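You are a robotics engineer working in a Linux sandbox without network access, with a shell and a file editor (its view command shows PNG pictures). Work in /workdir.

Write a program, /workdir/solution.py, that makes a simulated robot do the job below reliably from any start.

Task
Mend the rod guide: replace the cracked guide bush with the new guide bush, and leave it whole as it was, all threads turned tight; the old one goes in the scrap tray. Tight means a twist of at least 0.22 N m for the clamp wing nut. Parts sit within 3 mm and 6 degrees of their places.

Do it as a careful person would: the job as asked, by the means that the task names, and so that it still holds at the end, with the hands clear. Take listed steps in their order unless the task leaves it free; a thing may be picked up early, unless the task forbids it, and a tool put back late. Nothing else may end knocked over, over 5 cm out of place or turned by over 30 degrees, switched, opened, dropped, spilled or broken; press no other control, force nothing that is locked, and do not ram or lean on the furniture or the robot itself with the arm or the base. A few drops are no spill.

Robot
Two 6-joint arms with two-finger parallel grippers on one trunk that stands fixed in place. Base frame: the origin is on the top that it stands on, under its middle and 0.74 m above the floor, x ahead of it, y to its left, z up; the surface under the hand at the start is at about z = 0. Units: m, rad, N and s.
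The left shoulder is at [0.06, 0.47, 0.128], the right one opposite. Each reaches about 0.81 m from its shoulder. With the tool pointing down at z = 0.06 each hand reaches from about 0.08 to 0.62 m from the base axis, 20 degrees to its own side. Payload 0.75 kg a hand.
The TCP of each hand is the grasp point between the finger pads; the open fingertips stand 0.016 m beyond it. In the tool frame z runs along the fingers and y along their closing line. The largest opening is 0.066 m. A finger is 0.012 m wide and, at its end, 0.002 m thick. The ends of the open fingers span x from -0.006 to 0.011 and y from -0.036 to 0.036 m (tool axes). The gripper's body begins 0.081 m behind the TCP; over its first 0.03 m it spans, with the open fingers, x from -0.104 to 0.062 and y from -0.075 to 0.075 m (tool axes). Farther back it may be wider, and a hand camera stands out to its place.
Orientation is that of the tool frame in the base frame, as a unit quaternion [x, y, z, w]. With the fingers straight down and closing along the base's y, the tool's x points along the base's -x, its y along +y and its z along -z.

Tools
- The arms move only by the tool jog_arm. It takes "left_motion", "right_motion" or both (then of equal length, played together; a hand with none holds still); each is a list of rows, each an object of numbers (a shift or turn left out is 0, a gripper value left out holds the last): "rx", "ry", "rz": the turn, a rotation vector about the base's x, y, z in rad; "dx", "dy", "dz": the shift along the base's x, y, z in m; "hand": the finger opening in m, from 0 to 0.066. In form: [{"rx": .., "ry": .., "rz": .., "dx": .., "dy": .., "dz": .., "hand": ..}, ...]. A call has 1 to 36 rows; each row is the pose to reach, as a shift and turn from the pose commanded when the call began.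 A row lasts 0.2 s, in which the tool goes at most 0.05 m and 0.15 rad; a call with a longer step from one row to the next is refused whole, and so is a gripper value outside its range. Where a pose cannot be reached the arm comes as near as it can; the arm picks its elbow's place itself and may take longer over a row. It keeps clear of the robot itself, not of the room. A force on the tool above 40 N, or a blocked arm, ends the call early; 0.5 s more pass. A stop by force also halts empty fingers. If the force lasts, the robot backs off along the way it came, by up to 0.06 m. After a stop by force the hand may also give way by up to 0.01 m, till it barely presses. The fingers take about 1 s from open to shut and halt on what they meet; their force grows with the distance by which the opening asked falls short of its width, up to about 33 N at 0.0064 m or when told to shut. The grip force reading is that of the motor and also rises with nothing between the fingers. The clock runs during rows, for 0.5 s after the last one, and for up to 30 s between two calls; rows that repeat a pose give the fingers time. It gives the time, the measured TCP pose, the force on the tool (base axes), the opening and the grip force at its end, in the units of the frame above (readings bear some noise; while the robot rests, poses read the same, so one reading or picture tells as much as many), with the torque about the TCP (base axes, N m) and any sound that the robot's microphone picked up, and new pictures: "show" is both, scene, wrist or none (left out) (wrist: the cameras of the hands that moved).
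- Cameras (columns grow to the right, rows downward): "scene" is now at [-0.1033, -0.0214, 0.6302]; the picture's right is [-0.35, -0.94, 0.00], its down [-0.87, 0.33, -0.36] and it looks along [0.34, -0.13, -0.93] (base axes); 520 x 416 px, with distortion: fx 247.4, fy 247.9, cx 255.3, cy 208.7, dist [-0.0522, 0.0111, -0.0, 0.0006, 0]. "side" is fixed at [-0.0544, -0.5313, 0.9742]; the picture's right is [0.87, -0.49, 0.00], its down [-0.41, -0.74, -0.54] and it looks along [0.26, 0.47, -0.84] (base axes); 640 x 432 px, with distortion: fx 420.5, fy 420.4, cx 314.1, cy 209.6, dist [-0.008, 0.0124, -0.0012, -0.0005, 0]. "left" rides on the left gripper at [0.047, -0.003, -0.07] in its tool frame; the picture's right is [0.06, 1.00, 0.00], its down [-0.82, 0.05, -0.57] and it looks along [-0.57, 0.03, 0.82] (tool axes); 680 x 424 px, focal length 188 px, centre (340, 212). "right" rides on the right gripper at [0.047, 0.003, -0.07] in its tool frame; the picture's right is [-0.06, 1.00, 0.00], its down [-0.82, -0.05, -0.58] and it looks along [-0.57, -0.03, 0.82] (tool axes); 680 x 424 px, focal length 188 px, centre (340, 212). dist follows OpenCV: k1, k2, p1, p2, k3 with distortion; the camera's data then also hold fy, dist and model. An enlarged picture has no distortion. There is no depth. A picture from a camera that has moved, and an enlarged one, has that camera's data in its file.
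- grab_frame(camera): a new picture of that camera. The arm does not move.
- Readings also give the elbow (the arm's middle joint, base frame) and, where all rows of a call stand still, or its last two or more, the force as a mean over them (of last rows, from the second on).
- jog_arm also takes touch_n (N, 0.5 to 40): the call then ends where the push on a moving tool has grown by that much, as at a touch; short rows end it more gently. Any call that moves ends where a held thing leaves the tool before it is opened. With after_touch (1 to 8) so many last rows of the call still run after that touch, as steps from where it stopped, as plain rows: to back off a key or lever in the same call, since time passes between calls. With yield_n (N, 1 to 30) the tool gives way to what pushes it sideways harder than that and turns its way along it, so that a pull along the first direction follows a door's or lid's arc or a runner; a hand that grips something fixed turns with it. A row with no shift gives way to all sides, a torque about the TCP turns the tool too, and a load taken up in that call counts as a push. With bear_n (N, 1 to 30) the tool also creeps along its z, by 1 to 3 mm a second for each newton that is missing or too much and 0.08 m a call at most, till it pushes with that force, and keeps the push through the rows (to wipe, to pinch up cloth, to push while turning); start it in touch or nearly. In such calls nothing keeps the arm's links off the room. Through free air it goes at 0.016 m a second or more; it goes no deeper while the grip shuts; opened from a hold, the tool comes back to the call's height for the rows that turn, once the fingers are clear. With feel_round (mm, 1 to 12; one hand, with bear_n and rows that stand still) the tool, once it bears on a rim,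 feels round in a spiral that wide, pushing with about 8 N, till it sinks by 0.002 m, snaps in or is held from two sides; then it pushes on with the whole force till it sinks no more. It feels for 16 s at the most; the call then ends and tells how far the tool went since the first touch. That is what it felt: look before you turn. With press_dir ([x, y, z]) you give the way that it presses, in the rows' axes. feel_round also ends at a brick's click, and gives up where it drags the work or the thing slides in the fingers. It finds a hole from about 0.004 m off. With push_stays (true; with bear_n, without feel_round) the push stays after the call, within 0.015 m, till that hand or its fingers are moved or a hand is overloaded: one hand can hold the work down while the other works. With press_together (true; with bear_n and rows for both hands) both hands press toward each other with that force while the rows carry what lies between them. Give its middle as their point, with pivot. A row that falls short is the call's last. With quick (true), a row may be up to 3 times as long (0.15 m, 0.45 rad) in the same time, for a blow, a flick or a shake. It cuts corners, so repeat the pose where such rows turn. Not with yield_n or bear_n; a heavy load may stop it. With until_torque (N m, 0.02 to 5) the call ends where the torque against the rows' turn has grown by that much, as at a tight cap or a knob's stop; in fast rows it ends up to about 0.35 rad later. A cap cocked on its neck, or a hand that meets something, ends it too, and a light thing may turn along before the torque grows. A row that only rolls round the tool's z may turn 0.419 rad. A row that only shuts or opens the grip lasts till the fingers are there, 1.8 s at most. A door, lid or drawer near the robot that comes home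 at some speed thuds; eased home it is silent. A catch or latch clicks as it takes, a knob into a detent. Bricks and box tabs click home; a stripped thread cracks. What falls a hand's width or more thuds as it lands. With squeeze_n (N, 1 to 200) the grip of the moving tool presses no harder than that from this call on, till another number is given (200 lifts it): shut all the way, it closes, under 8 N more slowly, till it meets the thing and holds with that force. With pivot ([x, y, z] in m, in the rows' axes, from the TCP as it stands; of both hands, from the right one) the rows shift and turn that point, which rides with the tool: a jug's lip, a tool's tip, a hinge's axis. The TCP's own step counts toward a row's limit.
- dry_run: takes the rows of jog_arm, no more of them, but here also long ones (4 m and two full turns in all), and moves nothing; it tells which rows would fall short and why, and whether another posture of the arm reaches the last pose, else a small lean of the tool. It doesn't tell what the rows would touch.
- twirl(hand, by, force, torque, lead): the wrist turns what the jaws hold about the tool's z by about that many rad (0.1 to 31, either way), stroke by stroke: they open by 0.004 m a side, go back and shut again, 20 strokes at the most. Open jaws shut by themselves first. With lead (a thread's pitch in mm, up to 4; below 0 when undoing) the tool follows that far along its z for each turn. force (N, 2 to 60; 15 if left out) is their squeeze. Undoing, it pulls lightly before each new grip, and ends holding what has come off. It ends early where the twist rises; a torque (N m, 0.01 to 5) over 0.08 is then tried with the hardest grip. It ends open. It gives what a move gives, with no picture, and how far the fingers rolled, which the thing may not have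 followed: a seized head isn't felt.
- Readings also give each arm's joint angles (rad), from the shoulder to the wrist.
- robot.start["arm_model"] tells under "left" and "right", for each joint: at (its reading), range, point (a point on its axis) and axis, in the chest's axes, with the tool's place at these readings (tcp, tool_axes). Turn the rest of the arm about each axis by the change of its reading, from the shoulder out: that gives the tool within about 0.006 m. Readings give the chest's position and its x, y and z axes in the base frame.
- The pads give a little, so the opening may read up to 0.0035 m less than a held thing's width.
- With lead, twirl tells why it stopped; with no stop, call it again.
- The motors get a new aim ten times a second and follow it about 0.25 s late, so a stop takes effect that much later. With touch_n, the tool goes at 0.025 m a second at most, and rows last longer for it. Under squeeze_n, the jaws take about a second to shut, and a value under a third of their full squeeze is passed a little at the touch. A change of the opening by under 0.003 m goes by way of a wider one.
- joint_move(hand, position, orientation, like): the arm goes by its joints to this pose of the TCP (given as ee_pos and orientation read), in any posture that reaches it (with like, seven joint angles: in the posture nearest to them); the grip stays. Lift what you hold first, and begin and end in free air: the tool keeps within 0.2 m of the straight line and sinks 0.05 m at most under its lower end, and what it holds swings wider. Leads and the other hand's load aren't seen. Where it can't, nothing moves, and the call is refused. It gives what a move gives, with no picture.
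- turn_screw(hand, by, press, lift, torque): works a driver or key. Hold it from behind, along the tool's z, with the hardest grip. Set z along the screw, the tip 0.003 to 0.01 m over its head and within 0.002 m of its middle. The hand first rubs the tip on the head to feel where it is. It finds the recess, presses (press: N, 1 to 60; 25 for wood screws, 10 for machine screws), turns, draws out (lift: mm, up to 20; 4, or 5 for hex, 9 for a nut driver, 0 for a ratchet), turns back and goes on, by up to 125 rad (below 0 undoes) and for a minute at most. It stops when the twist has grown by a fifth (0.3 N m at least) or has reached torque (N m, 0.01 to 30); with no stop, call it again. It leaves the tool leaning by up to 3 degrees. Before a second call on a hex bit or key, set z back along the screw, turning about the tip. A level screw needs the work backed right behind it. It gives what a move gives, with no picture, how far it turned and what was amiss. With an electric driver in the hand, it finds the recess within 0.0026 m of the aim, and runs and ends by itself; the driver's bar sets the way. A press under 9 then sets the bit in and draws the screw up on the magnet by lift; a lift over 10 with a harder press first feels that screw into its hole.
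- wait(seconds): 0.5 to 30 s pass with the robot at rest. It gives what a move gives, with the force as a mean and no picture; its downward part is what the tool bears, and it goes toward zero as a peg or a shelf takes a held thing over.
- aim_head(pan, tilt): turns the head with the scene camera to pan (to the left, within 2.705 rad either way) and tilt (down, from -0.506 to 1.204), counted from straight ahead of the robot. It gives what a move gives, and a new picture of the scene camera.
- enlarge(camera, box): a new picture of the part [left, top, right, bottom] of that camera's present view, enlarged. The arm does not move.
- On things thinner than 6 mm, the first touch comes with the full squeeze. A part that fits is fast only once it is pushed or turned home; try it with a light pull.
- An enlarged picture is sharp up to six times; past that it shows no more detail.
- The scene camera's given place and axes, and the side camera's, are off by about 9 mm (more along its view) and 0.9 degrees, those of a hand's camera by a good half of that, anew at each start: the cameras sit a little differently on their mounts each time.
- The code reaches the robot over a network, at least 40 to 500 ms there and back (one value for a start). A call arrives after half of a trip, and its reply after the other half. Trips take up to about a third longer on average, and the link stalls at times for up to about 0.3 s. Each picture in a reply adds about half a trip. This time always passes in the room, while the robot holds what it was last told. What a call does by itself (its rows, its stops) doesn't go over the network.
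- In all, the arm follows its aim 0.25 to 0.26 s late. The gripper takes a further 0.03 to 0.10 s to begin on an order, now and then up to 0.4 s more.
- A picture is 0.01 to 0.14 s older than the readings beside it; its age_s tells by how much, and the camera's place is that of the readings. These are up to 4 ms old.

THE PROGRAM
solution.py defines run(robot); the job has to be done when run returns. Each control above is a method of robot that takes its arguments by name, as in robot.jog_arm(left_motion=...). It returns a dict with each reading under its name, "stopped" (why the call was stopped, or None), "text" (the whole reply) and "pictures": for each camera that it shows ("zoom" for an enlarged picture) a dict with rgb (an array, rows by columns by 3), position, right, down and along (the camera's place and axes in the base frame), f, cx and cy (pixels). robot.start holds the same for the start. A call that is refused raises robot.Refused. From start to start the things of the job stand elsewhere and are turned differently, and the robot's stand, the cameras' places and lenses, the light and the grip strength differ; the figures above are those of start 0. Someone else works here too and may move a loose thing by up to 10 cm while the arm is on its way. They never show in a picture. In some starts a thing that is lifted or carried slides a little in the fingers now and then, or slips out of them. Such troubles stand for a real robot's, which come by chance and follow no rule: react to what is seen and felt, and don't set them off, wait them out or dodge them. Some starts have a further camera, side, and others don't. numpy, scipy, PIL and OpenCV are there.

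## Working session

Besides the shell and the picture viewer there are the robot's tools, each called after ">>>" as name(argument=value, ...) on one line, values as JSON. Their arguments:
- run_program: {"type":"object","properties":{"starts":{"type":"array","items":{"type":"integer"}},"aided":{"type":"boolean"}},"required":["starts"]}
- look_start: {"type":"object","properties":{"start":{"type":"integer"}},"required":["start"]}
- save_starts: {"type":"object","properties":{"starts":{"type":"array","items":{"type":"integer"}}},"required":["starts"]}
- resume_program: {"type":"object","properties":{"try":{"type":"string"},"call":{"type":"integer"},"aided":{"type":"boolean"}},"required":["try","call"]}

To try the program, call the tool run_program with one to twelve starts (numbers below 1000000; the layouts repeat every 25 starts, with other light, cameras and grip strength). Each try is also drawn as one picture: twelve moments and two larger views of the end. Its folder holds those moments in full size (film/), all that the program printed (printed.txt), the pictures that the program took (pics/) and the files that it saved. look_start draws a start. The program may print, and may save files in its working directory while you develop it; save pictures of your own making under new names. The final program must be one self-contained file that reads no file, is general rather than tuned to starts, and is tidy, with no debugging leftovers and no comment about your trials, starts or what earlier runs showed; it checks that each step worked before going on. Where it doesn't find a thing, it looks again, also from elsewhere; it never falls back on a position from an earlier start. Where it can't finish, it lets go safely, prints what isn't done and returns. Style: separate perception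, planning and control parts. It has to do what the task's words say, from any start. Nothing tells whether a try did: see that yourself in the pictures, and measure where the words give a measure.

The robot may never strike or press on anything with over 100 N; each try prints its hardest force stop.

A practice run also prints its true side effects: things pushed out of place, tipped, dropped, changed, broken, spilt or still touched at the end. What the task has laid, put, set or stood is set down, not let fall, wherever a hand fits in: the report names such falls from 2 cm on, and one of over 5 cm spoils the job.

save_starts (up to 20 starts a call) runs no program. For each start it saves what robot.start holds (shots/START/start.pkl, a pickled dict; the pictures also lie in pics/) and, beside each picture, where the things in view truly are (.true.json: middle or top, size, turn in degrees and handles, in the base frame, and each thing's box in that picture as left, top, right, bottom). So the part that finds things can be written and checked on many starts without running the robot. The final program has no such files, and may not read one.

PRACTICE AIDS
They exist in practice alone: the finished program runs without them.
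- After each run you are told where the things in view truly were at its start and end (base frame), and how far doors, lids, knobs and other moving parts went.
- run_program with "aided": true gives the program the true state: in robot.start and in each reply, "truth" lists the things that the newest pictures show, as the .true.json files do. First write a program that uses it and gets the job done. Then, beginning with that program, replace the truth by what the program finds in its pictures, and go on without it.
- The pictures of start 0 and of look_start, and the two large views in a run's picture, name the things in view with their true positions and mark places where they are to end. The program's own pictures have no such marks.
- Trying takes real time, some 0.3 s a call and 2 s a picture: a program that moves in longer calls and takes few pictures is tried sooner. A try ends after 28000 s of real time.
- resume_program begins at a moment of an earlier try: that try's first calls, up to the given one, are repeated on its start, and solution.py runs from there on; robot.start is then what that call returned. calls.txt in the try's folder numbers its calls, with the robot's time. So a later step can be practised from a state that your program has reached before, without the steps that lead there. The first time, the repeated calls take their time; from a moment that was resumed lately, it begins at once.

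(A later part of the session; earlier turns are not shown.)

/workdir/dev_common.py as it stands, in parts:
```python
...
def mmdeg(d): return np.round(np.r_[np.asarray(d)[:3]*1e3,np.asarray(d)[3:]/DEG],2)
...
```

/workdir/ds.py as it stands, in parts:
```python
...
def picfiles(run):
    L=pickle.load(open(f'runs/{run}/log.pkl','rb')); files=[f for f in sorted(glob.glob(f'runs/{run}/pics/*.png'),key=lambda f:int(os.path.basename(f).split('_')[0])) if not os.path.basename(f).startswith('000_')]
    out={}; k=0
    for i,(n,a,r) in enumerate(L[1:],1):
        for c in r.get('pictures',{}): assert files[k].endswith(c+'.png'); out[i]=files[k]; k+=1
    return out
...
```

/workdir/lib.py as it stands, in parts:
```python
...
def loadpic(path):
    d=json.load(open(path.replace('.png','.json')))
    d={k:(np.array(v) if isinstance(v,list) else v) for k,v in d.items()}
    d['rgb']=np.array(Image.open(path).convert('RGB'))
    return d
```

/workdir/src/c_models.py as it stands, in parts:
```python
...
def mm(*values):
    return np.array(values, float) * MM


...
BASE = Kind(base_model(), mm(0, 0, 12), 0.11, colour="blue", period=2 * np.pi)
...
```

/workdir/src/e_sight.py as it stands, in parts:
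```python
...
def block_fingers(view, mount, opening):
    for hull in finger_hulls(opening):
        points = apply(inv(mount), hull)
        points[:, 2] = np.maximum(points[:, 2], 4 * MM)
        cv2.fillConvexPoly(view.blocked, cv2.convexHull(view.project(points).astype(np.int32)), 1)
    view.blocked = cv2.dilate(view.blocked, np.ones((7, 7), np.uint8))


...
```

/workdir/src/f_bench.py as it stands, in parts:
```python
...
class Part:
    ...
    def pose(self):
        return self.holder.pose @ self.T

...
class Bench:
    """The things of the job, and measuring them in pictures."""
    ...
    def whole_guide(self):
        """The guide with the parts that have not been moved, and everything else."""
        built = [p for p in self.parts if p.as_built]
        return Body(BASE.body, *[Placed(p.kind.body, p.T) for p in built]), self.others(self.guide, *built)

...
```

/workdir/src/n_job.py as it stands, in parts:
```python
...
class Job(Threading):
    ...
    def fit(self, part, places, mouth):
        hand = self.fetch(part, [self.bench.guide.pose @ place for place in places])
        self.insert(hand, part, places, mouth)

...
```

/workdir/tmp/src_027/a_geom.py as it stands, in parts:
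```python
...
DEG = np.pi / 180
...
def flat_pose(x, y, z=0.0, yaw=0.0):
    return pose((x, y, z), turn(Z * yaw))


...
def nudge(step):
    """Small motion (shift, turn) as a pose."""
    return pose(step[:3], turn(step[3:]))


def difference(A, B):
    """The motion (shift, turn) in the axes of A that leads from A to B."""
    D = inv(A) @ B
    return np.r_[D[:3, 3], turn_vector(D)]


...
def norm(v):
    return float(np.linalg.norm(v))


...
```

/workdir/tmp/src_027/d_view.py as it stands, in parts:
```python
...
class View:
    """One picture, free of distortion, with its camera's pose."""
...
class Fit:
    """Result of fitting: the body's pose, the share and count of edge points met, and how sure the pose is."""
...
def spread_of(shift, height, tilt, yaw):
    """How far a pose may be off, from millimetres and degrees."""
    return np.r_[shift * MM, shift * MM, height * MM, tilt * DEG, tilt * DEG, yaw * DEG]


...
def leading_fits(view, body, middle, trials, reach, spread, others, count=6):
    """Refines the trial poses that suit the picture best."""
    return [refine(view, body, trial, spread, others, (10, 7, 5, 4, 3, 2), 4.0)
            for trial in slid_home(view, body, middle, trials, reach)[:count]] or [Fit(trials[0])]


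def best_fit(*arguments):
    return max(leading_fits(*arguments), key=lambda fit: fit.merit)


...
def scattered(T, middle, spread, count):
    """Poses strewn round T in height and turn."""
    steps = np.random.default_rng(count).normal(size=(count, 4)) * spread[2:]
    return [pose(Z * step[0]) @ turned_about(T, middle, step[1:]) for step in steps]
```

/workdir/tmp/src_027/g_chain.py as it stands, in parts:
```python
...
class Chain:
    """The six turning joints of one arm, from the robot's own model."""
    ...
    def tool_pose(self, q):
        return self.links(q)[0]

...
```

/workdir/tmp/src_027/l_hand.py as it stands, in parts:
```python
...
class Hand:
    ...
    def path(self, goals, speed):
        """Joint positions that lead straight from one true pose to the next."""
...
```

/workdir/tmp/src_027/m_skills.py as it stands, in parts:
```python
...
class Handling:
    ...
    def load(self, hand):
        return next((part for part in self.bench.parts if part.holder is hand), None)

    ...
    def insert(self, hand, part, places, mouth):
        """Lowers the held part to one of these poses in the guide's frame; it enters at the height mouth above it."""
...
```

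```bash
cd /workdir; python3 tmp/h3.py 027 nut,"bush" 2>&1 | cut -c1-900; grep -h "drops in" runs/027_*/log.txt
```

```text
## runs/027_start175 764
137:grip 166:grip 181:grip 
189:DROP cracked bush 0.96 [160 -211 114] 205:c0.09(27,0),(9,0),(12,0),(12,0),(21,0) 221:c0.08(27,0),(9,0),(12,0),(12,0),(21,0) 260:c0.15(27,0),(9,0),(12,0),(12,0),(21,0) 273:c0.17(27,0),(9,0),(12,0),(12,0),(21,0) 273:!the cracked bush is not to be found(27,0),(9,0),(12,0),(12,0),(21,0) 289:c0.07(27,0),(9,0),(12,0),(12,0),(21,0) 303:c0.07(27,0),(9,0),(12,0),(12,0),(21,0) 351:c0.16(27,0),(9,0),(12,0),(12,0),(21,0) 351:!the cracked bush is not to be found(27,0),(9,0),(12,0),(12,0),(21,0) 367:c0.09(27,0),(9,0),(12,0),(12,0),(21,0) 381:c0.07(27,0),(9,0),(12,0),(12,0),(21,0) 418:c0.12(27,0),(9,0),(12,0),(12,0),(21,0) 431:c0.17(27,0),(9,0),(12,0),(12,0),(21,0) 431:!the cracked bush is not to be found(27,0),(9,0),(12,0),(12,0),(21,0) 448:c0.09(27,0),(9,0),(12,0),(12,0),(21,0) 464:c0.11(27,0),(9,0),(12,0),(12,0),(21,0) 477:c0.28(27,0),(9,0),(12,0),(12,0),(21,0) 503:c0.17(27,0),(9,0),(12,0),(12,0
## runs/027_start176 535

125:DROP wing nut 0.57 [-3 88 111] 134:c0.55(27,0),(51,0),(12,0),(10,83),(42,1) 153:grip12 156:tip0.91 169:c0.66(27,0),(51,0),(12,0),(12,0),(42,1) 176:grip 197:grip 225:grip 238:grip 266:grip 293:grip 308:grip 348:grip 457:grip
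## runs/027_start177 538

66:DROP wing nut 0.81 [-35 -111 112] 84:c0.58(17,0),(51,0),(9,90),(42,0) 97:grip12 100:tip0.91 113:c0.67(17,0),(51,0),(12,0),(42,0) 119:grip 196:grip 220:grip 234:grip 262:grip 290:grip 304:grip 316:grip 356:grip 448:grip
## runs/027_start178 552
132:grip 156:grip 172:grip 198:grip 222:grip 238:grip 267:grip 378:grip 
384:DROP wing nut 0.42 [54 -52 112] 393:c0.66(42,8),(51,0),(21,90),(21,8) 412:grip12 427:tip0.95 440:c0.7(42,8),(51,0),(12,0),(21,8) 448:grip
## runs/027_start179 254
134:grip 160:grip 174:grip 192:!the rod guide is not where it was(27,0),(9,0),(12,0),(12,0),(21,8) 200:!the rod guide is not where it was(27,0),(9,0),(12,0),(12,0),(21,8) 208:!the rod guide is not where it was(27,0),(9,0),(12,0),(12,0),(21,8) 216:!the rod guide is not where it was(27,0),(9,0),(12,0),(12,0),(21,8) 224:!the rod guide is not where it was(27,0),(9,0),(12,0),(12,0),(21,8) 232:!the rod guide is not where it was(27,0),(9,0),(12,0),(12,0),(21,8) 240:!the rod guide is not where it was(27,0),(9,0),(12,0),(12,0),(21,8) 248:!the rod guide is not where it was(27,0),(9,0),(12,0),(12,0),(21,8) 248:GAVE UP the rod guide is not where it was
## runs/027_start180 530
141:grip 166:grip 179:grip 
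187:DROP cracked bush 0.62 [19 -109 115] 199:c0.75(17,0),(9,0),(12,0),(12,0),(18,90) 215:grip33 218:tip1.28 233:c0.64(17,0),(9,0),(12,0),(12,0),(17,105) 240:grip 262:grip 286:grip 306:grip 329:grip 345:grip 372:grip 454:grip
## runs/027_start181 549
131:grip 156:grip 170:grip 200:grip 226:grip 241:grip 270:grip 373:grip 
379:DROP wing nut 0.35 [100 -27 113] 397:c0.61(42,3),(51,0),(8,119),(21,8) 409:grip12 412:tip0.93 427:c0.71(42,3),(51,0),(12,0),(21,8) 433:grip
## runs/027_start182 703
134:grip 144:!the right arm was stopped (stopped in row 10 (right hand): the(17,143),(22,165),(12,0),(12,0),(42,0) 153:c0.73(17,89),(22,165),(12,0),(12,0),(42,0) 169:grip23 172:tip3.39 186:c0.6(17,89),(12,90),(12,0),(12,0),(42,0) 202:grip17 205:tip1.05 219:c0.79(17,89),(9,0),(12,0),(12,0),(42,0) 225:grip 247:grip 260:grip 278:!the new bush is not where it was(17,89),(9,0),(12,0),(12,0),(21,8) 286:c0.7(17,89),(9,0),(12,0),(12,0),(21,8) 292:grip 320:grip 337:grip 369:grip 480:grip 
486:DROP wing nut 0.69 [-9 -9 114] 504:c0.15(42,89),(51,0),(8,119),(21,8) 540:c0.24(42,89),(51,0),(8,119),(21,8) 553:c0.15(42,89),(51,0),(8,119),(21,8) 555:c0.23(42,89),(51,0),(8,119),(21,8) 568:c0.59(42,89),(51,0),(8,119),(21,8) 581:grip12 584:tip0.92 598:c0.68(42,89),(51,0),(12,0),(21,8) 607:grip
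## runs/027_start183 507
135:grip 
148:DROP clamp 0.14 [-34 -22 108] 161:c0.55(24,12),(23,90),(12,0),(12,0),(42,0) 173:grip16 176:tip0.89 190:c0.84(24,12),(9,0),(12,0),(12,0),(42,0) 198:grip 217:grip 233:grip 258:grip 285:grip 307:grip 332:grip 411:grip
## runs/027_start184 637

66:DROP wing nut 0.46 [-11 34 110] 84:c0.51(27,0),(51,0),(25,131),(42,0) 92:!the fingers do not get down to the wing nut(27,0),(51,0),(25,131),(42,0) 100:c0.53(27,0),(51,0),(25,131),(42,0) 108:!the fingers do not get down to the wing nut(27,0),(51,0),(25,131),(42,0) 116:c0.53(27,0),(51,0),(25,131),(42,0) 137:grip0 137:!the wing nut was not gripped(27,0),(51,0),(25,131),(42,0) 145:c0.49(27,0),(51,0),(23,146),(42,0) 161:grip39 175:swing2.88 186:c0.58(27,0),(51,0),(8,119),(42,0) 201:grip12 204:tip0.97 217:c0.67(27,0),(51,0),(12,0),(42,0) 223:grip 295:grip 320:grip 334:grip 368:grip 392:grip 405:grip 433:grip 539:grip
## runs/027_start185 505
139:grip 163:grip 178:grip 206:grip 210:!the left arm was stopped (out of reach)(117,1),(9,0),(12,0),(12,0),(21,8) 245:grip 266:grip 286:grip 316:grip 410:grip
## runs/027_start186 478
134:grip 161:grip 174:grip 202:grip 
208:DROP new bush 0.24 [-132 81 114] 217:c0.68(17,130),(9,0),(12,0),(12,0),(21,8) 224:grip 248:grip 263:grip 289:grip 380:grip
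0 drops in [np.int64(5)]
0 drops in [np.int64(2)]
0 drops in [np.int64(1)]
0 drops in [np.int64(10)]
0 drops in [np.int64(6)]
0 drops in [np.int64(5)]
0 drops in [np.int64(10)]
0 drops in [np.int64(10)]
0 drops in [np.int64(3)]
0 drops in [np.int64(1)]
0 drops in [np.int64(6)]
0 drops in [np.int64(6)]
```

```bash
cd /workdir; cat tl.sh; W=160 ./tl.sh runs/027_start179 0 24; echo; W=160 ./tl.sh runs/027_start179 186 202; ls runs/027_start179 | grep -E '^f(19|20)'; cat tmp/v1.py
```

```text
#!/bin/bash
# tl.sh rundir from to  -> log lines by call number
grep -v -e '  arm ' -e '  fed ' $1/log.txt | awk -v a=${2:-0} -v b=${3:-99999} '$1>=a && $1<=b' | cut -c1-${W:-170}
0 drops in [np.int64(6)]
0 ===== 0 find the things 0.0
1 go left [-0.35 0.21 -7.7 1.1 -0.06 -0]
6 go right [-0.13 0.64 -0.39 0.1 0.06 0.04]
12 search rod guide 0.89 [201.14 -49.68 0 0 0 -63.26]
14 search scrap tray 0.73 [189.9 -300.23 0 0 0 59.19]
16 search new bush 0.79 [127.9 188.4 13.09 -0.35 1.72 -158.05]
17 go right [0.64 -0.57 0.52 -0.36 0.03 -0.01]
17 sight 0.84 283 [-20.59 -7.67 0.95 -0.73 2.3 2.98]
18 go right [0.04 -0.82 0.33 0.3 0.02 -0]
18 sight 0.91 414 [-0.32 1.2 1.43 -0.38 0.56 0.1]
18 truth [('new guide', -243, 40, 27, -95, 0), ('shift rod', 17, 0, 42, 0, 0), ('bush clam', -40, 0, 51, 0, 0), ('clamp win', -39, -42, 71, 0, 0), ('clamp win',
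18 ===== 1 take the first wing nut off 32.2
19 go right [-0.28 -0.51 -0.56 0.07 -0.08 0.03]
19 sight 0.85 259 [0.69 0.42 2.17 -0.39 -0.06 -0.05]
20 measure wing nut 0.85 397 [-0.25 0.01 -0.14 0.26 -0.04 -0.14]
20 nut at [-0.25 0.01 58.86 0.26 -0.04 -0.14]
21 go right [-1.88 0.38 1.41 0.16 0.2 0.23]
21 sight 0.87 267 [-0.54 -0.31 0.03 -0.21 0.06 0.03]
22 trim [-0.32 0.01 1.28 0.17 -0.23 0.12]
23 turn 0.87 ([1.3, 5.8, 2.8], [-0.15, 0.16, -0.13], 0.0168, 33.1)
24 sight 0.84 343 [0.65 -0.15 0.83 -0.08 -0.28 -0.2]

186 go right [1.87 1.85 6.5 0.73 -0.53 0.09]
187 feed -1.2 -7.7 ([1.9, 3.5, -0.9], [-0.18, -0.08, -0.03], 0.0348, 33.3)
189 go right [-0.86 -0.29 1.2 0.17 -0.18 -0.41]
189 sight 0.8 71 [0.54 -2 0.2 -0.27 0.2 0.13]
190 measure cracked bush 0.84 412 [0.66 1.17 0.62 0.04 -0.87 -0.26]
190 truth [('new guide', -243, 40, 27, -95, 0), ('shift rod', 91, 1, 40, 0, 3), ('bush clam', 12, -183, 9, 63, 0), ('clamp win', -30, -188, 12, 153, 0), ('clamp
190 ===== 6 fit the new bush 406.1
190 grasps right 1.66 (False, 35, ([-0.5 ,  0.  , -0.87]))
190 grasps left 0.0 (True, 35, ([ 0., -0., -1.]))
191 go right [0.77 -1.37 -0.12 -0.16 -0.01 -0.21]
192 go left [-0.11 0.55 3.69 -0.44 0.42 0.04]
192 sight 0.52 139 [-38.82 32.93 7.94 -0.04 -0.04 -4.91]
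192 TROUBLE the rod guide is not where it was
194 go left [0.24 0.15 -0.78 0.03 0.06 -0.25]
197 search rod guide 0.95 [196.6 -49.92 0 0 0 -63.2]
198 go right [-1.27 -0.82 0.79 0.35 -0.06 0.03]
198 sight 0.87 206 [2.36 3.81 0.24 -0.1 -0.18 -0.26]
198 grasps right 1.66 (False, 35, ([-0.5 ,  0.  , -0.87]))
198 grasps left 0.0 (True, 35, ([ 0., -0., -1.]))
199 go right [1.13 1.45 1.95 -0.1 0.01 0.11]
200 go left [-1.23 -0.71 0.21 -0.32 -0.2 0.02]
200 sight 0.51 139 [-36.53 34.5 8.76 0.54 0.39 -4.72]
200 TROUBLE the rod guide is not where it was
202 go left [0.26 -1.14 1.32 0.1 -0.05 0.1]
f190_67.jpg
f192_68.jpg
f197_69.jpg
f198_70.jpg
f200_71.jpg
f205_72.jpg
f206_73.jpg
f208_74.jpg
import sys,glob,cv2,numpy as np
from ds import sheet
ims=[];L=[]
for a in sys.argv[2:]:
    run,call=a.split(':'); fs=sorted(glob.glob(f'runs/{run.replace("_","_start")}/f*.jpg'),key=lambda f:(int(f.split('/f')[-1].split('_')[0]),int(f.split('_')[-1][:-4])))
    f=[f for f in fs if int(f.split('/f')[-1].split('_')[0])<=int(call)][-1]; ims.append(cv2.imread(f)[...,::-1].copy()); L.append(run+' '+f.split('/')[-1])
c=int(sys.argv[1]); sheet(ims,'tmp/m.png',c,min(1,2.2/c),L)
```

```bash
cd /workdir; python3 tmp/v1.py 2 027_179:192 027_179:200 027_175:205 027_175:221; W=200 ./tl.sh runs/027_start175 189 275 | grep -v ' go '
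```

```text
189 DROP cracked bush 0.96 [160 -211 114]
189 TROUBLE dropped on purpose
194 sight 0.95 231 [0.15 -0.2 0.28 -0.27 -0.12 0.06]
195 sight 0.82 177 [-0.75 1.08 -1 0.04 -0.03 0.01]
196 search cracked bush 0.3 [112.24 -285.27 20.46 -35.41 61.34 63.6]
197 search cracked bush 0.23 [161.22 -294.71 29.17 -148.23 -16.89 84.87]
198 search cracked bush 0.15 [66.52 -349.97 31.93 74.21 -153.42 -5.9]
199 search cracked bush 0.17 [125.67 -121.2 29.85 15.17 -45.14 32.65]
200 search cracked bush 0.16 [192.68 -127.04 20.85 17.8 96.63 -70.59]
201 search cracked bush 0.2 [174.45 -102.31 21.8 -141.41 -42.84 -72.97]
202 search cracked bush 0.0 [163.57 34.47 38.67 9.51 1.98 100.96]
203 search cracked bush 0.61 [429.22 -339.46 26.37 -120.48 -36.85 -69.57]
204 sight 0.0 0 [0 0 0 0 0 0]
205 confirm cracked bush 0.61 [0.03 0.05 0.05 0.04 0.03 0.07 0.09] [448.48 -337.9 29.12 -126.88 39.31 78.81]
208 search cracked bush 0.65 [119.17 -285.01 37.16 87.66 -42.08 -36.9]
209 sight 0.84 182 [-1.01 1.21 -0.21 0.13 0.05 -0.12]
210 search cracked bush 0.29 [112.58 -284.77 19.9 -35.49 60.51 63]
211 search cracked bush 0.23 [162.51 -288.21 26.39 47.22 143.96 51.61]
212 search cracked bush 0.11 [67.13 -350.47 32.16 -157.95 -76.48 14.68]
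213 search cracked bush 0.12 [115.85 -119.61 36.72 86.27 -17.36 60.59]
214 search cracked bush 0.13 [184.43 -132.87 27.33 15.85 -52.7 31.19]
215 search cracked bush 0.18 [172.59 -104.8 22.9 95.89 -17.37 67.92]
216 search cracked bush 0.0 [158.27 13.27 47.93 9.37 -3.4 97.71]
217 search cracked bush 0.25 [317.89 -138.13 31.49 0.13 114.87 -11.54]
218 search cracked bush 0.46 [433.04 -338.95 23.38 20.71 108.73 -47.97]
219 search cracked bush 0.15 [207.77 57.9 48.35 0.57 2.47 -21.7]
220 sight 0.0 0 [0 0 0 0 0 0]
221 confirm cracked bush 0.46 [0.04 0.04 0.04 0.04 0.04 0.08 0.08] [449.89 -339.36 27.96 25.12 -104.05 39.07]
222 sight 0.96 299 [1.39 -0.34 -0.23 -0.23 -0.25 0.08]
223 search cracked bush 0.09 [1.13 -55.29 26.94 -3.8 -13.93 -89.8]
224 search cracked bush 0.26 [23.86 -21.78 21.92 -92.97 68.76 82.46]
225 search cracked bush 0.22 [23.83 35.84 19.58 103.01 -70.57 84.82]
226 search cracked bush 0.19 [20.7 -24.34 22.19 -87.23 69.64 78.29]
227 search cracked bush 0.24 [21.53 35.06 33.05 -120.28 -25.9 119.67]
228 search cracked bush 0.12 [114.65 -97.12 45.45 27.13 -5.14 -172.29]
229 search cracked bush 0.36 [36.67 131.9 33.08 125.23 69.5 89.54]
230 search cracked bush 0.21 [146.36 -9.59 67.92 2.56 2.39 77.7]
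231 search cracked bush 0.18 [173.69 15.33 54.2 -0.22 -16.97 -53]
232 search cracked bush 0.27 [124.12 132.55 25.47 31.58 27.39 -88.39]
234 sight 0.93 214 [19.83 -16.1 5.79 -0.23 -3.93 2.48]
235 sight 0.92 280 [-0.66 0.13 -0.4 0.16 -0.39 0.04]
236 sight 0.88 246 [-0.64 -1.3 -0.82 0.23 -0.52 0.19]
237 search cracked bush 0.3 [195.91 72.92 23.82 -141.33 67.79 -37.42]
238 search cracked bush 0.19 [192.01 145.73 3.09 107.84 -18.59 122.55]
239 search cracked bush 0.26 [217.07 145.77 15.12 51.91 72.51 -51.43]
240 search cracked bush 0.12 [227.87 185.45 22.26 1.56 70.99 8.81]
241 search cracked bush 0.17 [113.67 149.5 28.07 127.21 124.81 -3.97]
242 search cracked bush 0.18 [201.42 17.09 31.17 -87.71 92.97 22.45]
243 search cracked bush 0.18 [353.53 21.27 46.84 52.94 24.92 -152.47]
244 search cracked bush 0.05 [203.19 -0.52 19.31 4.71 9.94 19.83]
245 search cracked bush 0.08 [19.74 46.92 25.73 -59.84 84.57 144.74]
246 search cracked bush 0.12 [185.64 -87.17 17.21 -138.42 -22.14 63.67]
248 sight 0.94 182 [-0.08 -0.58 0.38 0.14 -0.26 -0.24]
249 search cracked bush 0.38 [377.92 -38.57 36.32 116.61 -8.05 40.91]
250 search cracked bush 0.1 [384.98 -95.18 43.57 -23.41 145.49 30.85]
251 search cracked bush 0.27 [287.32 -77.87 32.88 -52.6 163.8 30.65]
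252 search cracked bush 0.13 [388.29 -91.48 36.07 30.98 -28.49 19.78]
253 search cracked bush 0.14 [369.63 -10.72 36.62 -21.06 148.03 22.22]
254 search cracked bush 0.16 [364.14 31.41 23.42 105.59 79.04 -34.73]
255 search cracked bush 0.22 [404.41 4.16 41.26 -99.16 -7.37 68.68]
256 search cracked bush 0.13 [413.79 62.14 29.31 -6.76 21.22 -44.88]
257 search cracked bush 0.15 [240.54 -69.33 41.27 49.92 -165.29 -20.3]
258 search cracked bush 0.2 [395.21 -137.69 39.71 40.99 23.62 -157.57]
259 sight 0.98 142 [-0.87 0.06 0.38 0.13 0.22 0.12]
260 confirm cracked bush 0.38 [0.08 0.06 0.1 0.11 0.15 0.11 0.1] [384.52 -38.96 34.6 118.86 0.11 28.8]
261 sight 0.94 276 [-0.44 0.81 -1.18 -0.03 0.11 0.03]
262 search cracked bush 0.42 [199.05 -137.81 39.18 -46.15 153.32 4.33]
263 search cracked bush 0.09 [176.07 -97.13 31.22 36.15 19.08 -139.91]
264 search cracked bush 0.17 [123.53 -79.72 33.47 137.08 32.08 39.44]
265 search cracked bush 0.07 [288.12 -170.73 23.53 -1.15 -123.24 -48.87]
266 search cracked bush 0.05 [156.19 -3.78 55.89 10.07 -1.4 97.46]
267 search cracked bush 0.17 [199.62 27.51 53.32 97.31 81.39 8.3]
268 search cracked bush 0.13 [193.7 -59.84 41.42 -70.18 102.36 120.5]
269 search cracked bush 0.21 [-7.69 -64.19 14.26 -59.38 -64.95 -133.45]
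270 search cracked bush 0.16 [194.73 -60.68 40.87 -70.03 103.17 119.34]
271 search cracked bush 0.17 [29.98 -60.61 51.25 58.75 -55.2 -7.23]
272 sight 0.99 227 [-0.57 -0.23 -0.5 -0.35 0.26 0.14]
273 confirm cracked bush 0.42 [0.17 0.11 0.1 0.07 0.13 0.17 0.08] [214.13 -133.46 35.48 -50.98 167.42 19.35]
273 TROUBLE the cracked bush is not to be found
```

View /workdir/tmp/m.png

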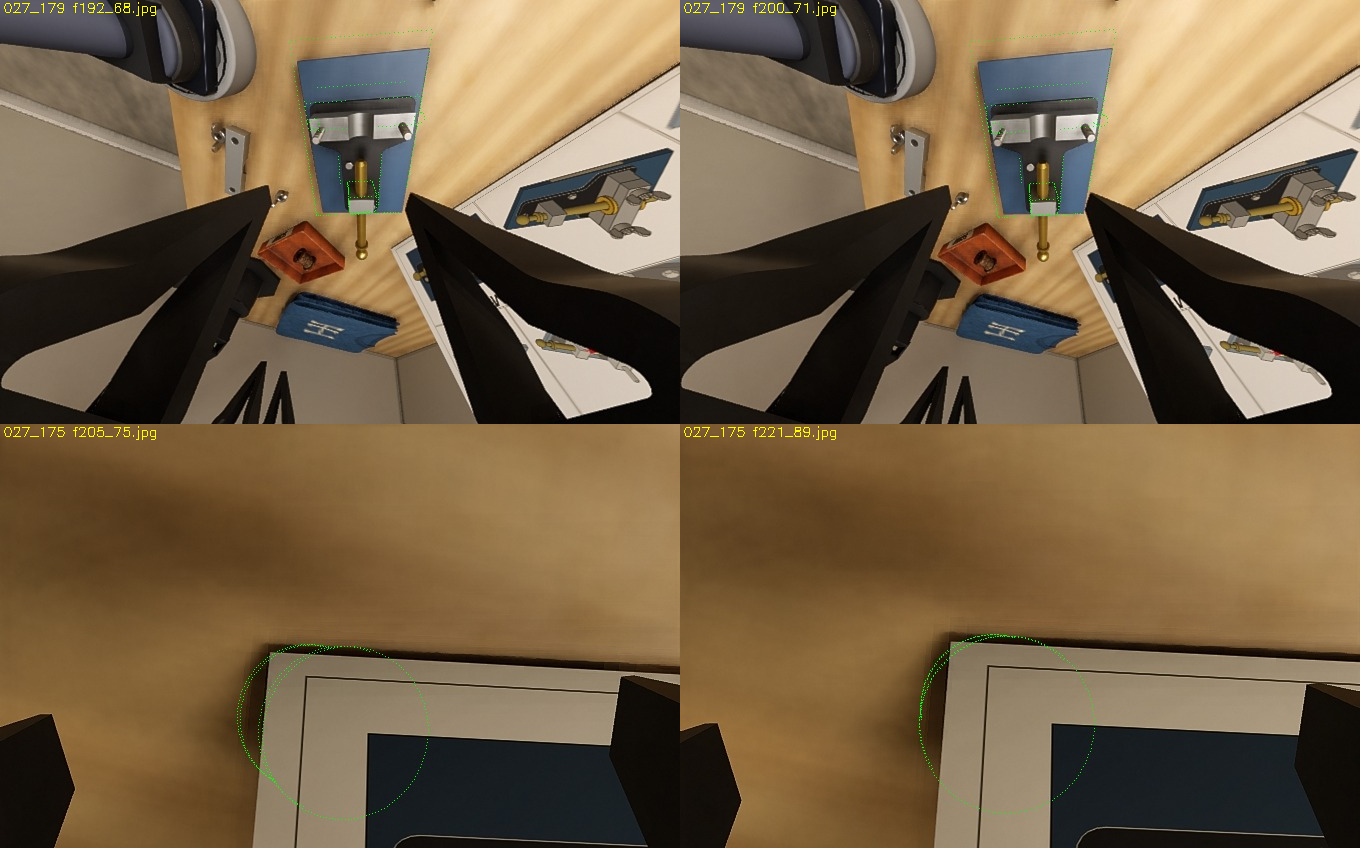

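```bash
cd /workdir; cat lib.py ds.py; ls runs/027_start179/pics | sed -n '1,12p'; ls runs/027_start179/pics | grep -E '^(19[0-9])'; for r in runs/02[2367]_*; do echo $r $(grep -A1 'go left' $r/log.txt | grep -m1 sight) '|' $(grep -m1 sight $r/log.txt); done | cut -c1-150
```

```text
import glob, pickle, json
exec(''.join(open(f).read() for f in sorted(glob.glob('/workdir/src/[a-y]_*.py'))))
from PIL import Image
def note(*a,**k): pass
def mmdeg(d): return np.round(np.r_[np.asarray(d)[:3]*1e3,np.asarray(d)[3:]/DEG],2)
def loadpic(path):
    d=json.load(open(path.replace('.png','.json')))
    d={k:(np.array(v) if isinstance(v,list) else v) for k,v in d.items()}
    d['rgb']=np.array(Image.open(path).convert('RGB'))
    return d
from lib import *
import zlib,os,functools
np.set_printoptions(linewidth=200,suppress=True,precision=2)
WORD={'NUT':'nut','CLAMP':'bush clamp','BUSH':'new guide','OLD_BUSH':'cracked','TRAY':'tray','ROD':'shift','BASE':'rod guide'}
@functools.cache
def picfiles(run):
    L=pickle.load(open(f'runs/{run}/log.pkl','rb')); files=[f for f in sorted(glob.glob(f'runs/{run}/pics/*.png'),key=lambda f:int(os.path.basename(f).split('_')[0])) if not os.path.basename(f).startswith('000_')]
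    out={}; k=0
    for i,(n,a,r) in enumerate(L[1:],1):
        for c in r.get('pictures',{}): assert files[k].endswith(c+'.png'); out[i]=files[k]; k+=1
    return out
def records(pattern):
    out=[]
    for f in sorted(glob.glob(f'runs/{pattern}/fits.pkl')):
        run=f.split('/')[1]; F=picfiles(run)
        out+=[dict(r,run=run,file=F[r['call']],kind=r['state'][r['index']][1],id=f"{run[:3]}_{run[9:]}:{r['call']}") for r in pickle.load(open(f,'rb'))]
    return out
def restore(r):
    v=View(loadpic(r['file'])); v.camera=r['camera'].copy(); v.blocked=np.unpackbits(np.frombuffer(zlib.decompress(r['blocked']),np.uint8))[:v.blocked.size].reshape(v.blocked.shape)
    b=Bench()
    for p,(name,kind,T,built,h,lost) in zip(b.parts,r['state']):
        p.holder,p.T,p.as_built,p.lost=(None,None,False,False) if T is None else (Table,T,built,lost)
    return v,b,b.parts[r['index']]
def trues(r):
    """true middles (in the program's frame) and tilts of things of the record's kind"""
    tr=r['truth'] or []; g=[t for t in tr if t['name']=='rod guide']; G=r['state'][0][2]
    if not g or G is None: g=[t for t in start_truth(r['run']) if t['name']=='rod guide']
    F=np.eye(4) if G is None else G@inv(flat_pose(*g[0]['centre'][:2],0,g[0]['yaw']*DEG))
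    return [(apply(F,t['centre']),t['tilt']) for t in tr if WORD[r['kind']] in t['name'] and 'tilt' in t]
@functools.cache
def start_truth(run): return pickle.load(open(f'runs/{run}/log.pkl','rb'))[0][2]['truth']
def overlay(v,body,T,others=Body(),col=(0,255,0),im=None):
    im=v.rgb.copy() if im is None else im; C=inv(v.camera)@T; ol=Outline(v,body,C,[Placed(others,inv(T))],3.0)
    if len(ol.points):
        for x,y in np.round(ol.at(C)[0]).astype(int): im[max(y,0):y+2,max(x,0):x+2]=col
    return im
def sheet(ims,out,cols=3,scale=.8,labels=None):
    ims=[cv2.resize(cv2.copyMakeBorder(i,0,max(0,424-i.shape[0]),0,max(0,680-i.shape[1]),0)[:424,:680],None,fx=scale,fy=scale,interpolation=cv2.INTER_AREA) for i in ims]
    for i,l in zip(ims,labels or []): cv2.putText(i,str(l),(3,12),0,.45,(255,255,0),1)
    ims+=[ims[0]*0]*(-len(ims)%cols)
    cv2.imwrite(out,np.vstack([np.hstack(ims[i:i+cols]) for i in range(0,len(ims),cols)])[...,::-1])
000_left.json
000_left.png
000_right.json
000_right.png
000_scene.json
000_scene.png
000_side.json
000_side.png
002_left.json
002_left.png
004_left.json
004_left.png
190_right.json
190_right.png
191_zoom.json
191_zoom.png
193_right.json
193_right.png
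194_zoom.json
194_zoom.png
197_right.json
197_right.png
198_right.json
198_right.png
199_right.json
199_right.png
runs/022_start75 196 sight 0.95 241 [28.6 -24.29 7.64 -0.16 -4.02 0.95] | 17 sight 0.85 362 [27.36 -17.3 -2.26 -1.79 -2.47 -0.83]
runs/022_start76 246 sight 0.96 262 [1.44 5.05 -1.48 -0.94 0.56 3.09] | 17 sight 0.89 328 [-3.14 8.73 -1.65 1.79 0.73 1.87]
runs/022_start77 197 sight 0.91 230 [-11.01 13.94 -6.99 -0.91 2.61 3.44] | 17 sight 0.88 324 [5.42 14.8 0.14 0.69 1.08 1.43]
runs/022_start78 198 sight 0.9 215 [14.21 -17.09 3 -2.76 -3.12 0.09] | 17 sight 0.9 351 [28.35 -4.95 -0.55 -3.5 -3.45 0.91]
runs/022_start79 189 sight 0.92 231 [-13.91 38.59 -6.33 5 3.37 -3.91] | 17 sight 0.9 316 [-8.99 -4.25 2.72 -1.31 1.72 2.86]
runs/022_start80 194 sight 0.94 282 [5.2 12.05 1.45 2.29 -0.62 0.01] | 17 sight 0.86 336 [12.96 11.34 -5 1.39 -3.21 1.48]
runs/022_start81 189 sight 0.67 199 [-20.94 -23.77 -5.26 -3.7 -4.28 9.69] | 17 sight 0.91 319 [-12.16 -11.92 1.34 0.21 2.39 -0.86]
runs/022_start82 199 sight 0.94 255 [0.09 1.69 -1.89 1.66 0.14 2.44] | 17 sight 0.86 270 [-5.01 -16.64 -0.4 -2.5 1.2 -0.65]
runs/022_start83 197 sight 0.91 255 [-1.24 -6.42 1.54 -0.03 -1.52 0.16] | 17 sight 0.76 282 [7.64 -1.53 -5.41 -0.8 -3.19 1.36]
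runs/022_start84 192 sight 0.94 262 [-19.43 -11.8 -1 -0.73 0.7 0.94] | 18 sight 0.88 328 [-22.49 -1.81 -3.94 3.69 2.63 2.77]
runs/022_start85 193 sight 0.93 250 [1.73 -9.98 -2.04 -0.15 -0.54 3.56] | 18 sight 0.88 307 [-1.12 2.47 -2.68 2.99 -1.14 0.41]
runs/022_start86 | 17 sight 0.85 334 [-17.29 24.1 2.31 4.58 1.39 1.37]
runs/023_start100 1550 sight 0.93 220 [24.92 -18.94 6.53 -0.31 -3.9 2.03] | 17 sight 0.88 382 [24.93 -11.68 -2.74 -1.89 -2.63 0.29]
runs/023_start101 255 sight 0.89 363 [10.63 -7.38 -2.54 -0.99 0.48 2.6] | 17 sight 0.9 333 [6.15 -3.72 -0.57 1.33 0.05 0.9]
runs/023_start102 141 sight 0.9 326 [-37.46 12.98 -5.42 -0.69 2.67 2.79] | 17 sight 0.87 304 [-20.22 13.81 0.36 0.59 1.18 0.88]
runs/023_start103 104 sight 0.88 345 [8.8 -31.32 4.02 -2.6 -3.3 0.42] | 17 sight 0.9 330 [21.9 -19.41 -0.3 -3.64 -3.44 1.26]
runs/023_start104 128 sight 0.89 330 [1.31 30.46 -8.74 5.43 3.47 -4.47] | 17 sight 0.87 363 [7.66 -9.22 1.45 -1.03 2.19 2.59]
runs/023_start105 116 sight 0.85 343 [12.54 24.94 2.22 2.75 -0.63 0.35] | 17 sight 0.77 313 [18.83 24.32 -5.72 1.32 -2.63 2.32]
runs/023_start106 222 sight 0.81 348 [-11.2 -17.62 -1.63 -5.29 -0.71 9.77] | 17 sight 0.9 337 [-4.75 -8.22 1.16 -0.03 2.57 -0.75]
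runs/023_start107 | 17 sight 0.88 283 [12.87 -10.37 -0.04 -2.98 0.66 -2.26]
runs/023_start108 262 sight 0.89 358 [7.77 -7.06 2.01 0.08 -1.68 -0.3] | 17 sight 0.76 310 [17.15 -2.19 -4.02 -0.92 -3.3 0.8]
runs/023_start109 98 sight 0.92 372 [-4.66 -5.5 -0.45 -0.77 0.54 1.06] | 17 sight 0.87 297 [-7.7 4.27 -5.36 3.7 2.3 3.1]
runs/023_start110 | 17 sight 0.85 316 [5.54 -4.5 -2.49 2.94 -1.27 -0.35]
runs/023_start111 | 17 sight 0.94 302 [-9.69 -5.47 -0.32 5.75 1.23 0.52]
runs/026_start150 119 sight 0.85 334 [16 -16.93 6.03 -0.42 -4.02 1.15] | 17 sight 0.77 333 [15.88 -8.95 -4.17 -1.78 -2.33 -0.48]
runs/026_start153 74 sight 0.87 337 [12.37 -25.34 3.99 -2.73 -3.3 0.42] | 17 sight 0.8 295 [27.04 -13.79 -0.7 -3.63 -3.68 0.88]
runs/026_start156 135 sight 0.86 383 [-9.11 -27.36 -1.13 -5.26 -0.74 9.58] | 17 sight 0.87 315 [-2.9 -17.53 0.62 0.39 2.04 -1.04]
runs/026_start159 143 sight 0.89 353 [-5.1 -8.88 -0.22 -0.75 0.53 1.01] | 17 sight 0.92 361 [-8.13 0.86 -3.89 3.98 2.36 2.84]
runs/027_start175 234 sight 0.93 214 [19.83 -16.1 5.79 -0.23 -3.93 2.48] | 17 sight 0.91 391 [19.94 -8.84 -2.27 -1.91 -2.36 0.92]
runs/027_start176 256 sight 0.97 251 [-9.46 -1.43 -1.63 -1.08 0.65 2.08] | 17 sight 0.84 264 [-14.63 4.04 -2.5 1.69 0.76 0.67]
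runs/027_start177 252 sight 0.94 238 [-27.01 10.96 -5.41 -1.11 2.63 3.55] | 18 sight 0.83 307 [-10.08 11.75 -1.16 0.59 1.15 1.69]
runs/027_start178 189 sight 0.94 238 [10 -14.49 3.17 -2.77 -2.96 0.14] | 18 sight 0.87 340 [24.58 -1.44 -0.56 -3.49 -3.62 0.95]
runs/027_start179 192 sight 0.52 139 [-38.82 32.93 7.94 -0.04 -0.04 -4.91] | 17 sight 0.84 283 [-20.59 -7.67 0.95 -0.73 2.3 2.98]
runs/027_start180 201 sight 0.93 253 [20.87 4.01 0.86 2.84 -0.42 0.14] | 22 sight 0.85 369 [28.7 3.9 -5.08 1.62 -2.87 1.84]
runs/027_start181 188 sight 0.96 275 [-26.97 -21.34 -1.21 -5.23 -0.65 9.55] | 17 sight 0.87 309 [-18.69 -9.34 1.13 0.11 2.42 -0.96]
runs/027_start182 | 17 sight 0.86 318 [4.87 -16.24 -0.28 -2.66 1.32 0.02]
runs/027_start183 251 sight 0.89 247 [0.17 -4.21 0.99 0.43 -1.59 0.01] | 17 sight 0.9 358 [9.1 0.87 -4.79 -0.66 -3.1 1.18]
runs/027_start184 352 sight 0.89 224 [-9.41 15.14 -1.35 -0.73 0.59 1.01] | 18 sight 0.91 290 [-13.37 23.84 -3.25 3.81 2.41 3.12]
runs/027_start185 196 sight 0.96 266 [7.84 1.29 -3.39 -0.52 -1.37 3.48] | 25 sight 0.84 310 [4.26 13.73 -1.44 3.02 -1.04 0.46]
runs/027_start186 | 17 sight 0.9 350 [-11.69 25.2 2.82 5.3 1.54 1.03]
```

```bash
cd /workdir; cat > tmp/s1.py <<'E'
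"""collects first sightings -> tmp/first.pkl"""
import sys; sys.path.insert(0,'/workdir')
from ds import *
out=[]
for run in sorted(glob.glob('runs/02[27]_*')):
    name=run[5:]; L=pickle.load(open(f'{run}/log.pkl','rb')); lines=[l.split() for l in open(f'{run}/log.txt') if '  arm' not in l]
    for side,cp in(('right',0),('left',5)):
        c=[int(b[0]) for a,b in zip(lines,lines[1:]) if a[1:3]==['go',side] and b[1]=='sight']
        try: d=pickle.load(open(f'{run}/cp_{cp}.pkl','rb'))
        except FileNotFoundError: continue
        if not c or (side=='left' and not 0<c[0]-d['call']<8): continue
        r=L[c[0]][2]; ch=Chain(L[0][2],side); q=np.array(r[f'{side}_joint angles'])[ch.used]
        out.append(dict(id=name[4:]+side[0],file=picfiles(name)[c[0]],camera=ch.tool_pose(q)@d[side][2],mount=d[side][2],opening=r[f'{side}_width'],parts=d['parts']))
pickle.dump(out,open('tmp/first.pkl','wb')); print(len(out))
E
python3 tmp/s1.py
cat > tmp/s2.py <<'E'
import sys,time; sys.path.insert(0,'/workdir')
from ds import *
def setup(r):
    v=View(loadpic(r['file'])); v.camera=r['camera']; block_fingers(v,r['mount'],r['opening']); b=Bench()
    for p,d in zip(b.parts,r['parts']): p.T,p.as_built,p.lost=d['T'],d['as_built'],d['lost']; p.holder={'table':Table,'guide':b.guide}[d['holder']]
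    return v,b
def old(view,body,G,others):
    trials = [pose(Z * z) @ G @ flat_pose(0, 0, 0, yaw * DEG) for z in mm(-20, -10, 0, 10, 20) for yaw in range(-9, 10, 3)]
    return best_fit(view, body, BASE.middle, trials, 0.05, spread_of(10, 10, 3.5, 3.5), others)
def new(view,body,G,others,n=200,count=8,second=True):
    best=Fit(G)
    for spread,reach,k in((spread_of(0,9,3.5,6),0.08,n),(spread_of(0,5,2,2),0.02,n//3))[:1+second]:
        fits=leading_fits(view,body,BASE.middle,[best.T]+scattered(best.T,BASE.middle,spread,k),reach,spread_of(10,10,3.5,3.5),others,count)
        best=max([best]+fits,key=lambda f:f.merit)
    return best
R=pickle.load(open('tmp/first.pkl','rb'))[int(sys.argv[1])::2]; rng=np.random.default_rng(1)
M={'old':old,'new1':lambda *a:new(*a,second=False),'new2':new}; ok={k:[] for k in M}; tm={k:0 for k in M}
for r in R:
    v,b=setup(r); G=b.guide.pose; body,others=b.whole_guide(); ref=new(v,body,G,others)
    if ref.share<.75: print('weak',r['id'],ref.share,mmdeg(difference(G,ref.T)))
    for t in range(2):
        S=ref.T@nudge(rng.normal(size=6)*spread_of(25,6,3.5,5))
        for k,f in M.items():
            t0=time.process_time(); fit=f(v,body,S,others); tm[k]+=time.process_time()-t0; d=difference(ref.T,fit.T); ok[k].append(norm(d[:3])<.004 and norm(d[3:])<1.5*DEG)
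            if not ok[k][-1] and k!='old': print(' miss',k,r['id'],round(fit.share,2),mmdeg(d),mmdeg(difference(ref.T,S)))
print({k:(sum(v),len(v),round(tm[k]/len(v),1)) for k,v in ok.items()})
E
(timeout 560 python3 tmp/s2.py 0 > tmp/o0.txt 2>&1 & timeout 560 python3 tmp/s2.py 1 > tmp/o1.txt 2>&1; wait); cat tmp/o0.txt tmp/o1.txt
```

```text
41
 miss new1 start77l 0.49 [24.76  1.36 -3.75  1.08 -0.17  0.01] [-67.78 -47.23  -1.05  -1.48   0.75   1.09]
 miss new1 start85r 0.63 [ 1.55 -0.77 -3.48 -0.57 -5.63  0.1 ] [43.83 -2.78 -4.13  0.5  -0.67  4.26]
 miss new1 start86r 0.55 [ -8.19   6.09 -11.77   2.     0.99  -1.71] [ 38.1  -38.12 -14.8    2.16   8.92  -5.  ]
{'old': (37, 42, 0.5), 'new1': (39, 42, 1.7), 'new2': (42, 42, 2.4)}
 miss new1 start85l 0.52 [-14.35   0.02  -0.6    0.28   0.03  -0.03] [43.83 -2.78 -4.13  0.5  -0.67  4.26]
 miss new1 start175r 0.73 [-0.66  1.89 -3.55  1.65  0.87  0.11] [ 38.1  -38.12 -14.8    2.16   8.92  -5.  ]
 miss new1 start178l 0.58 [ 4.55  1.36 -4.07  1.89  1.76  0.85] [-29.39   4.   -12.83  -0.01   3.15  -1.18]
 miss new1 start182r 0.42 [-3.47 -0.34 -9.33 -3.9   3.47  4.94] [ 24.05 -67.78   0.25  -5.66   3.88   0.84]
{'old': (36, 40, 0.4), 'new1': (36, 40, 1.4), 'new2': (40, 40, 2.0)}
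```

```bash
cd /workdir; python3 tmp/v1.py 2 027_175:196 027_175:210 027_175:208 027_175:203
```

```text
(no output)
```

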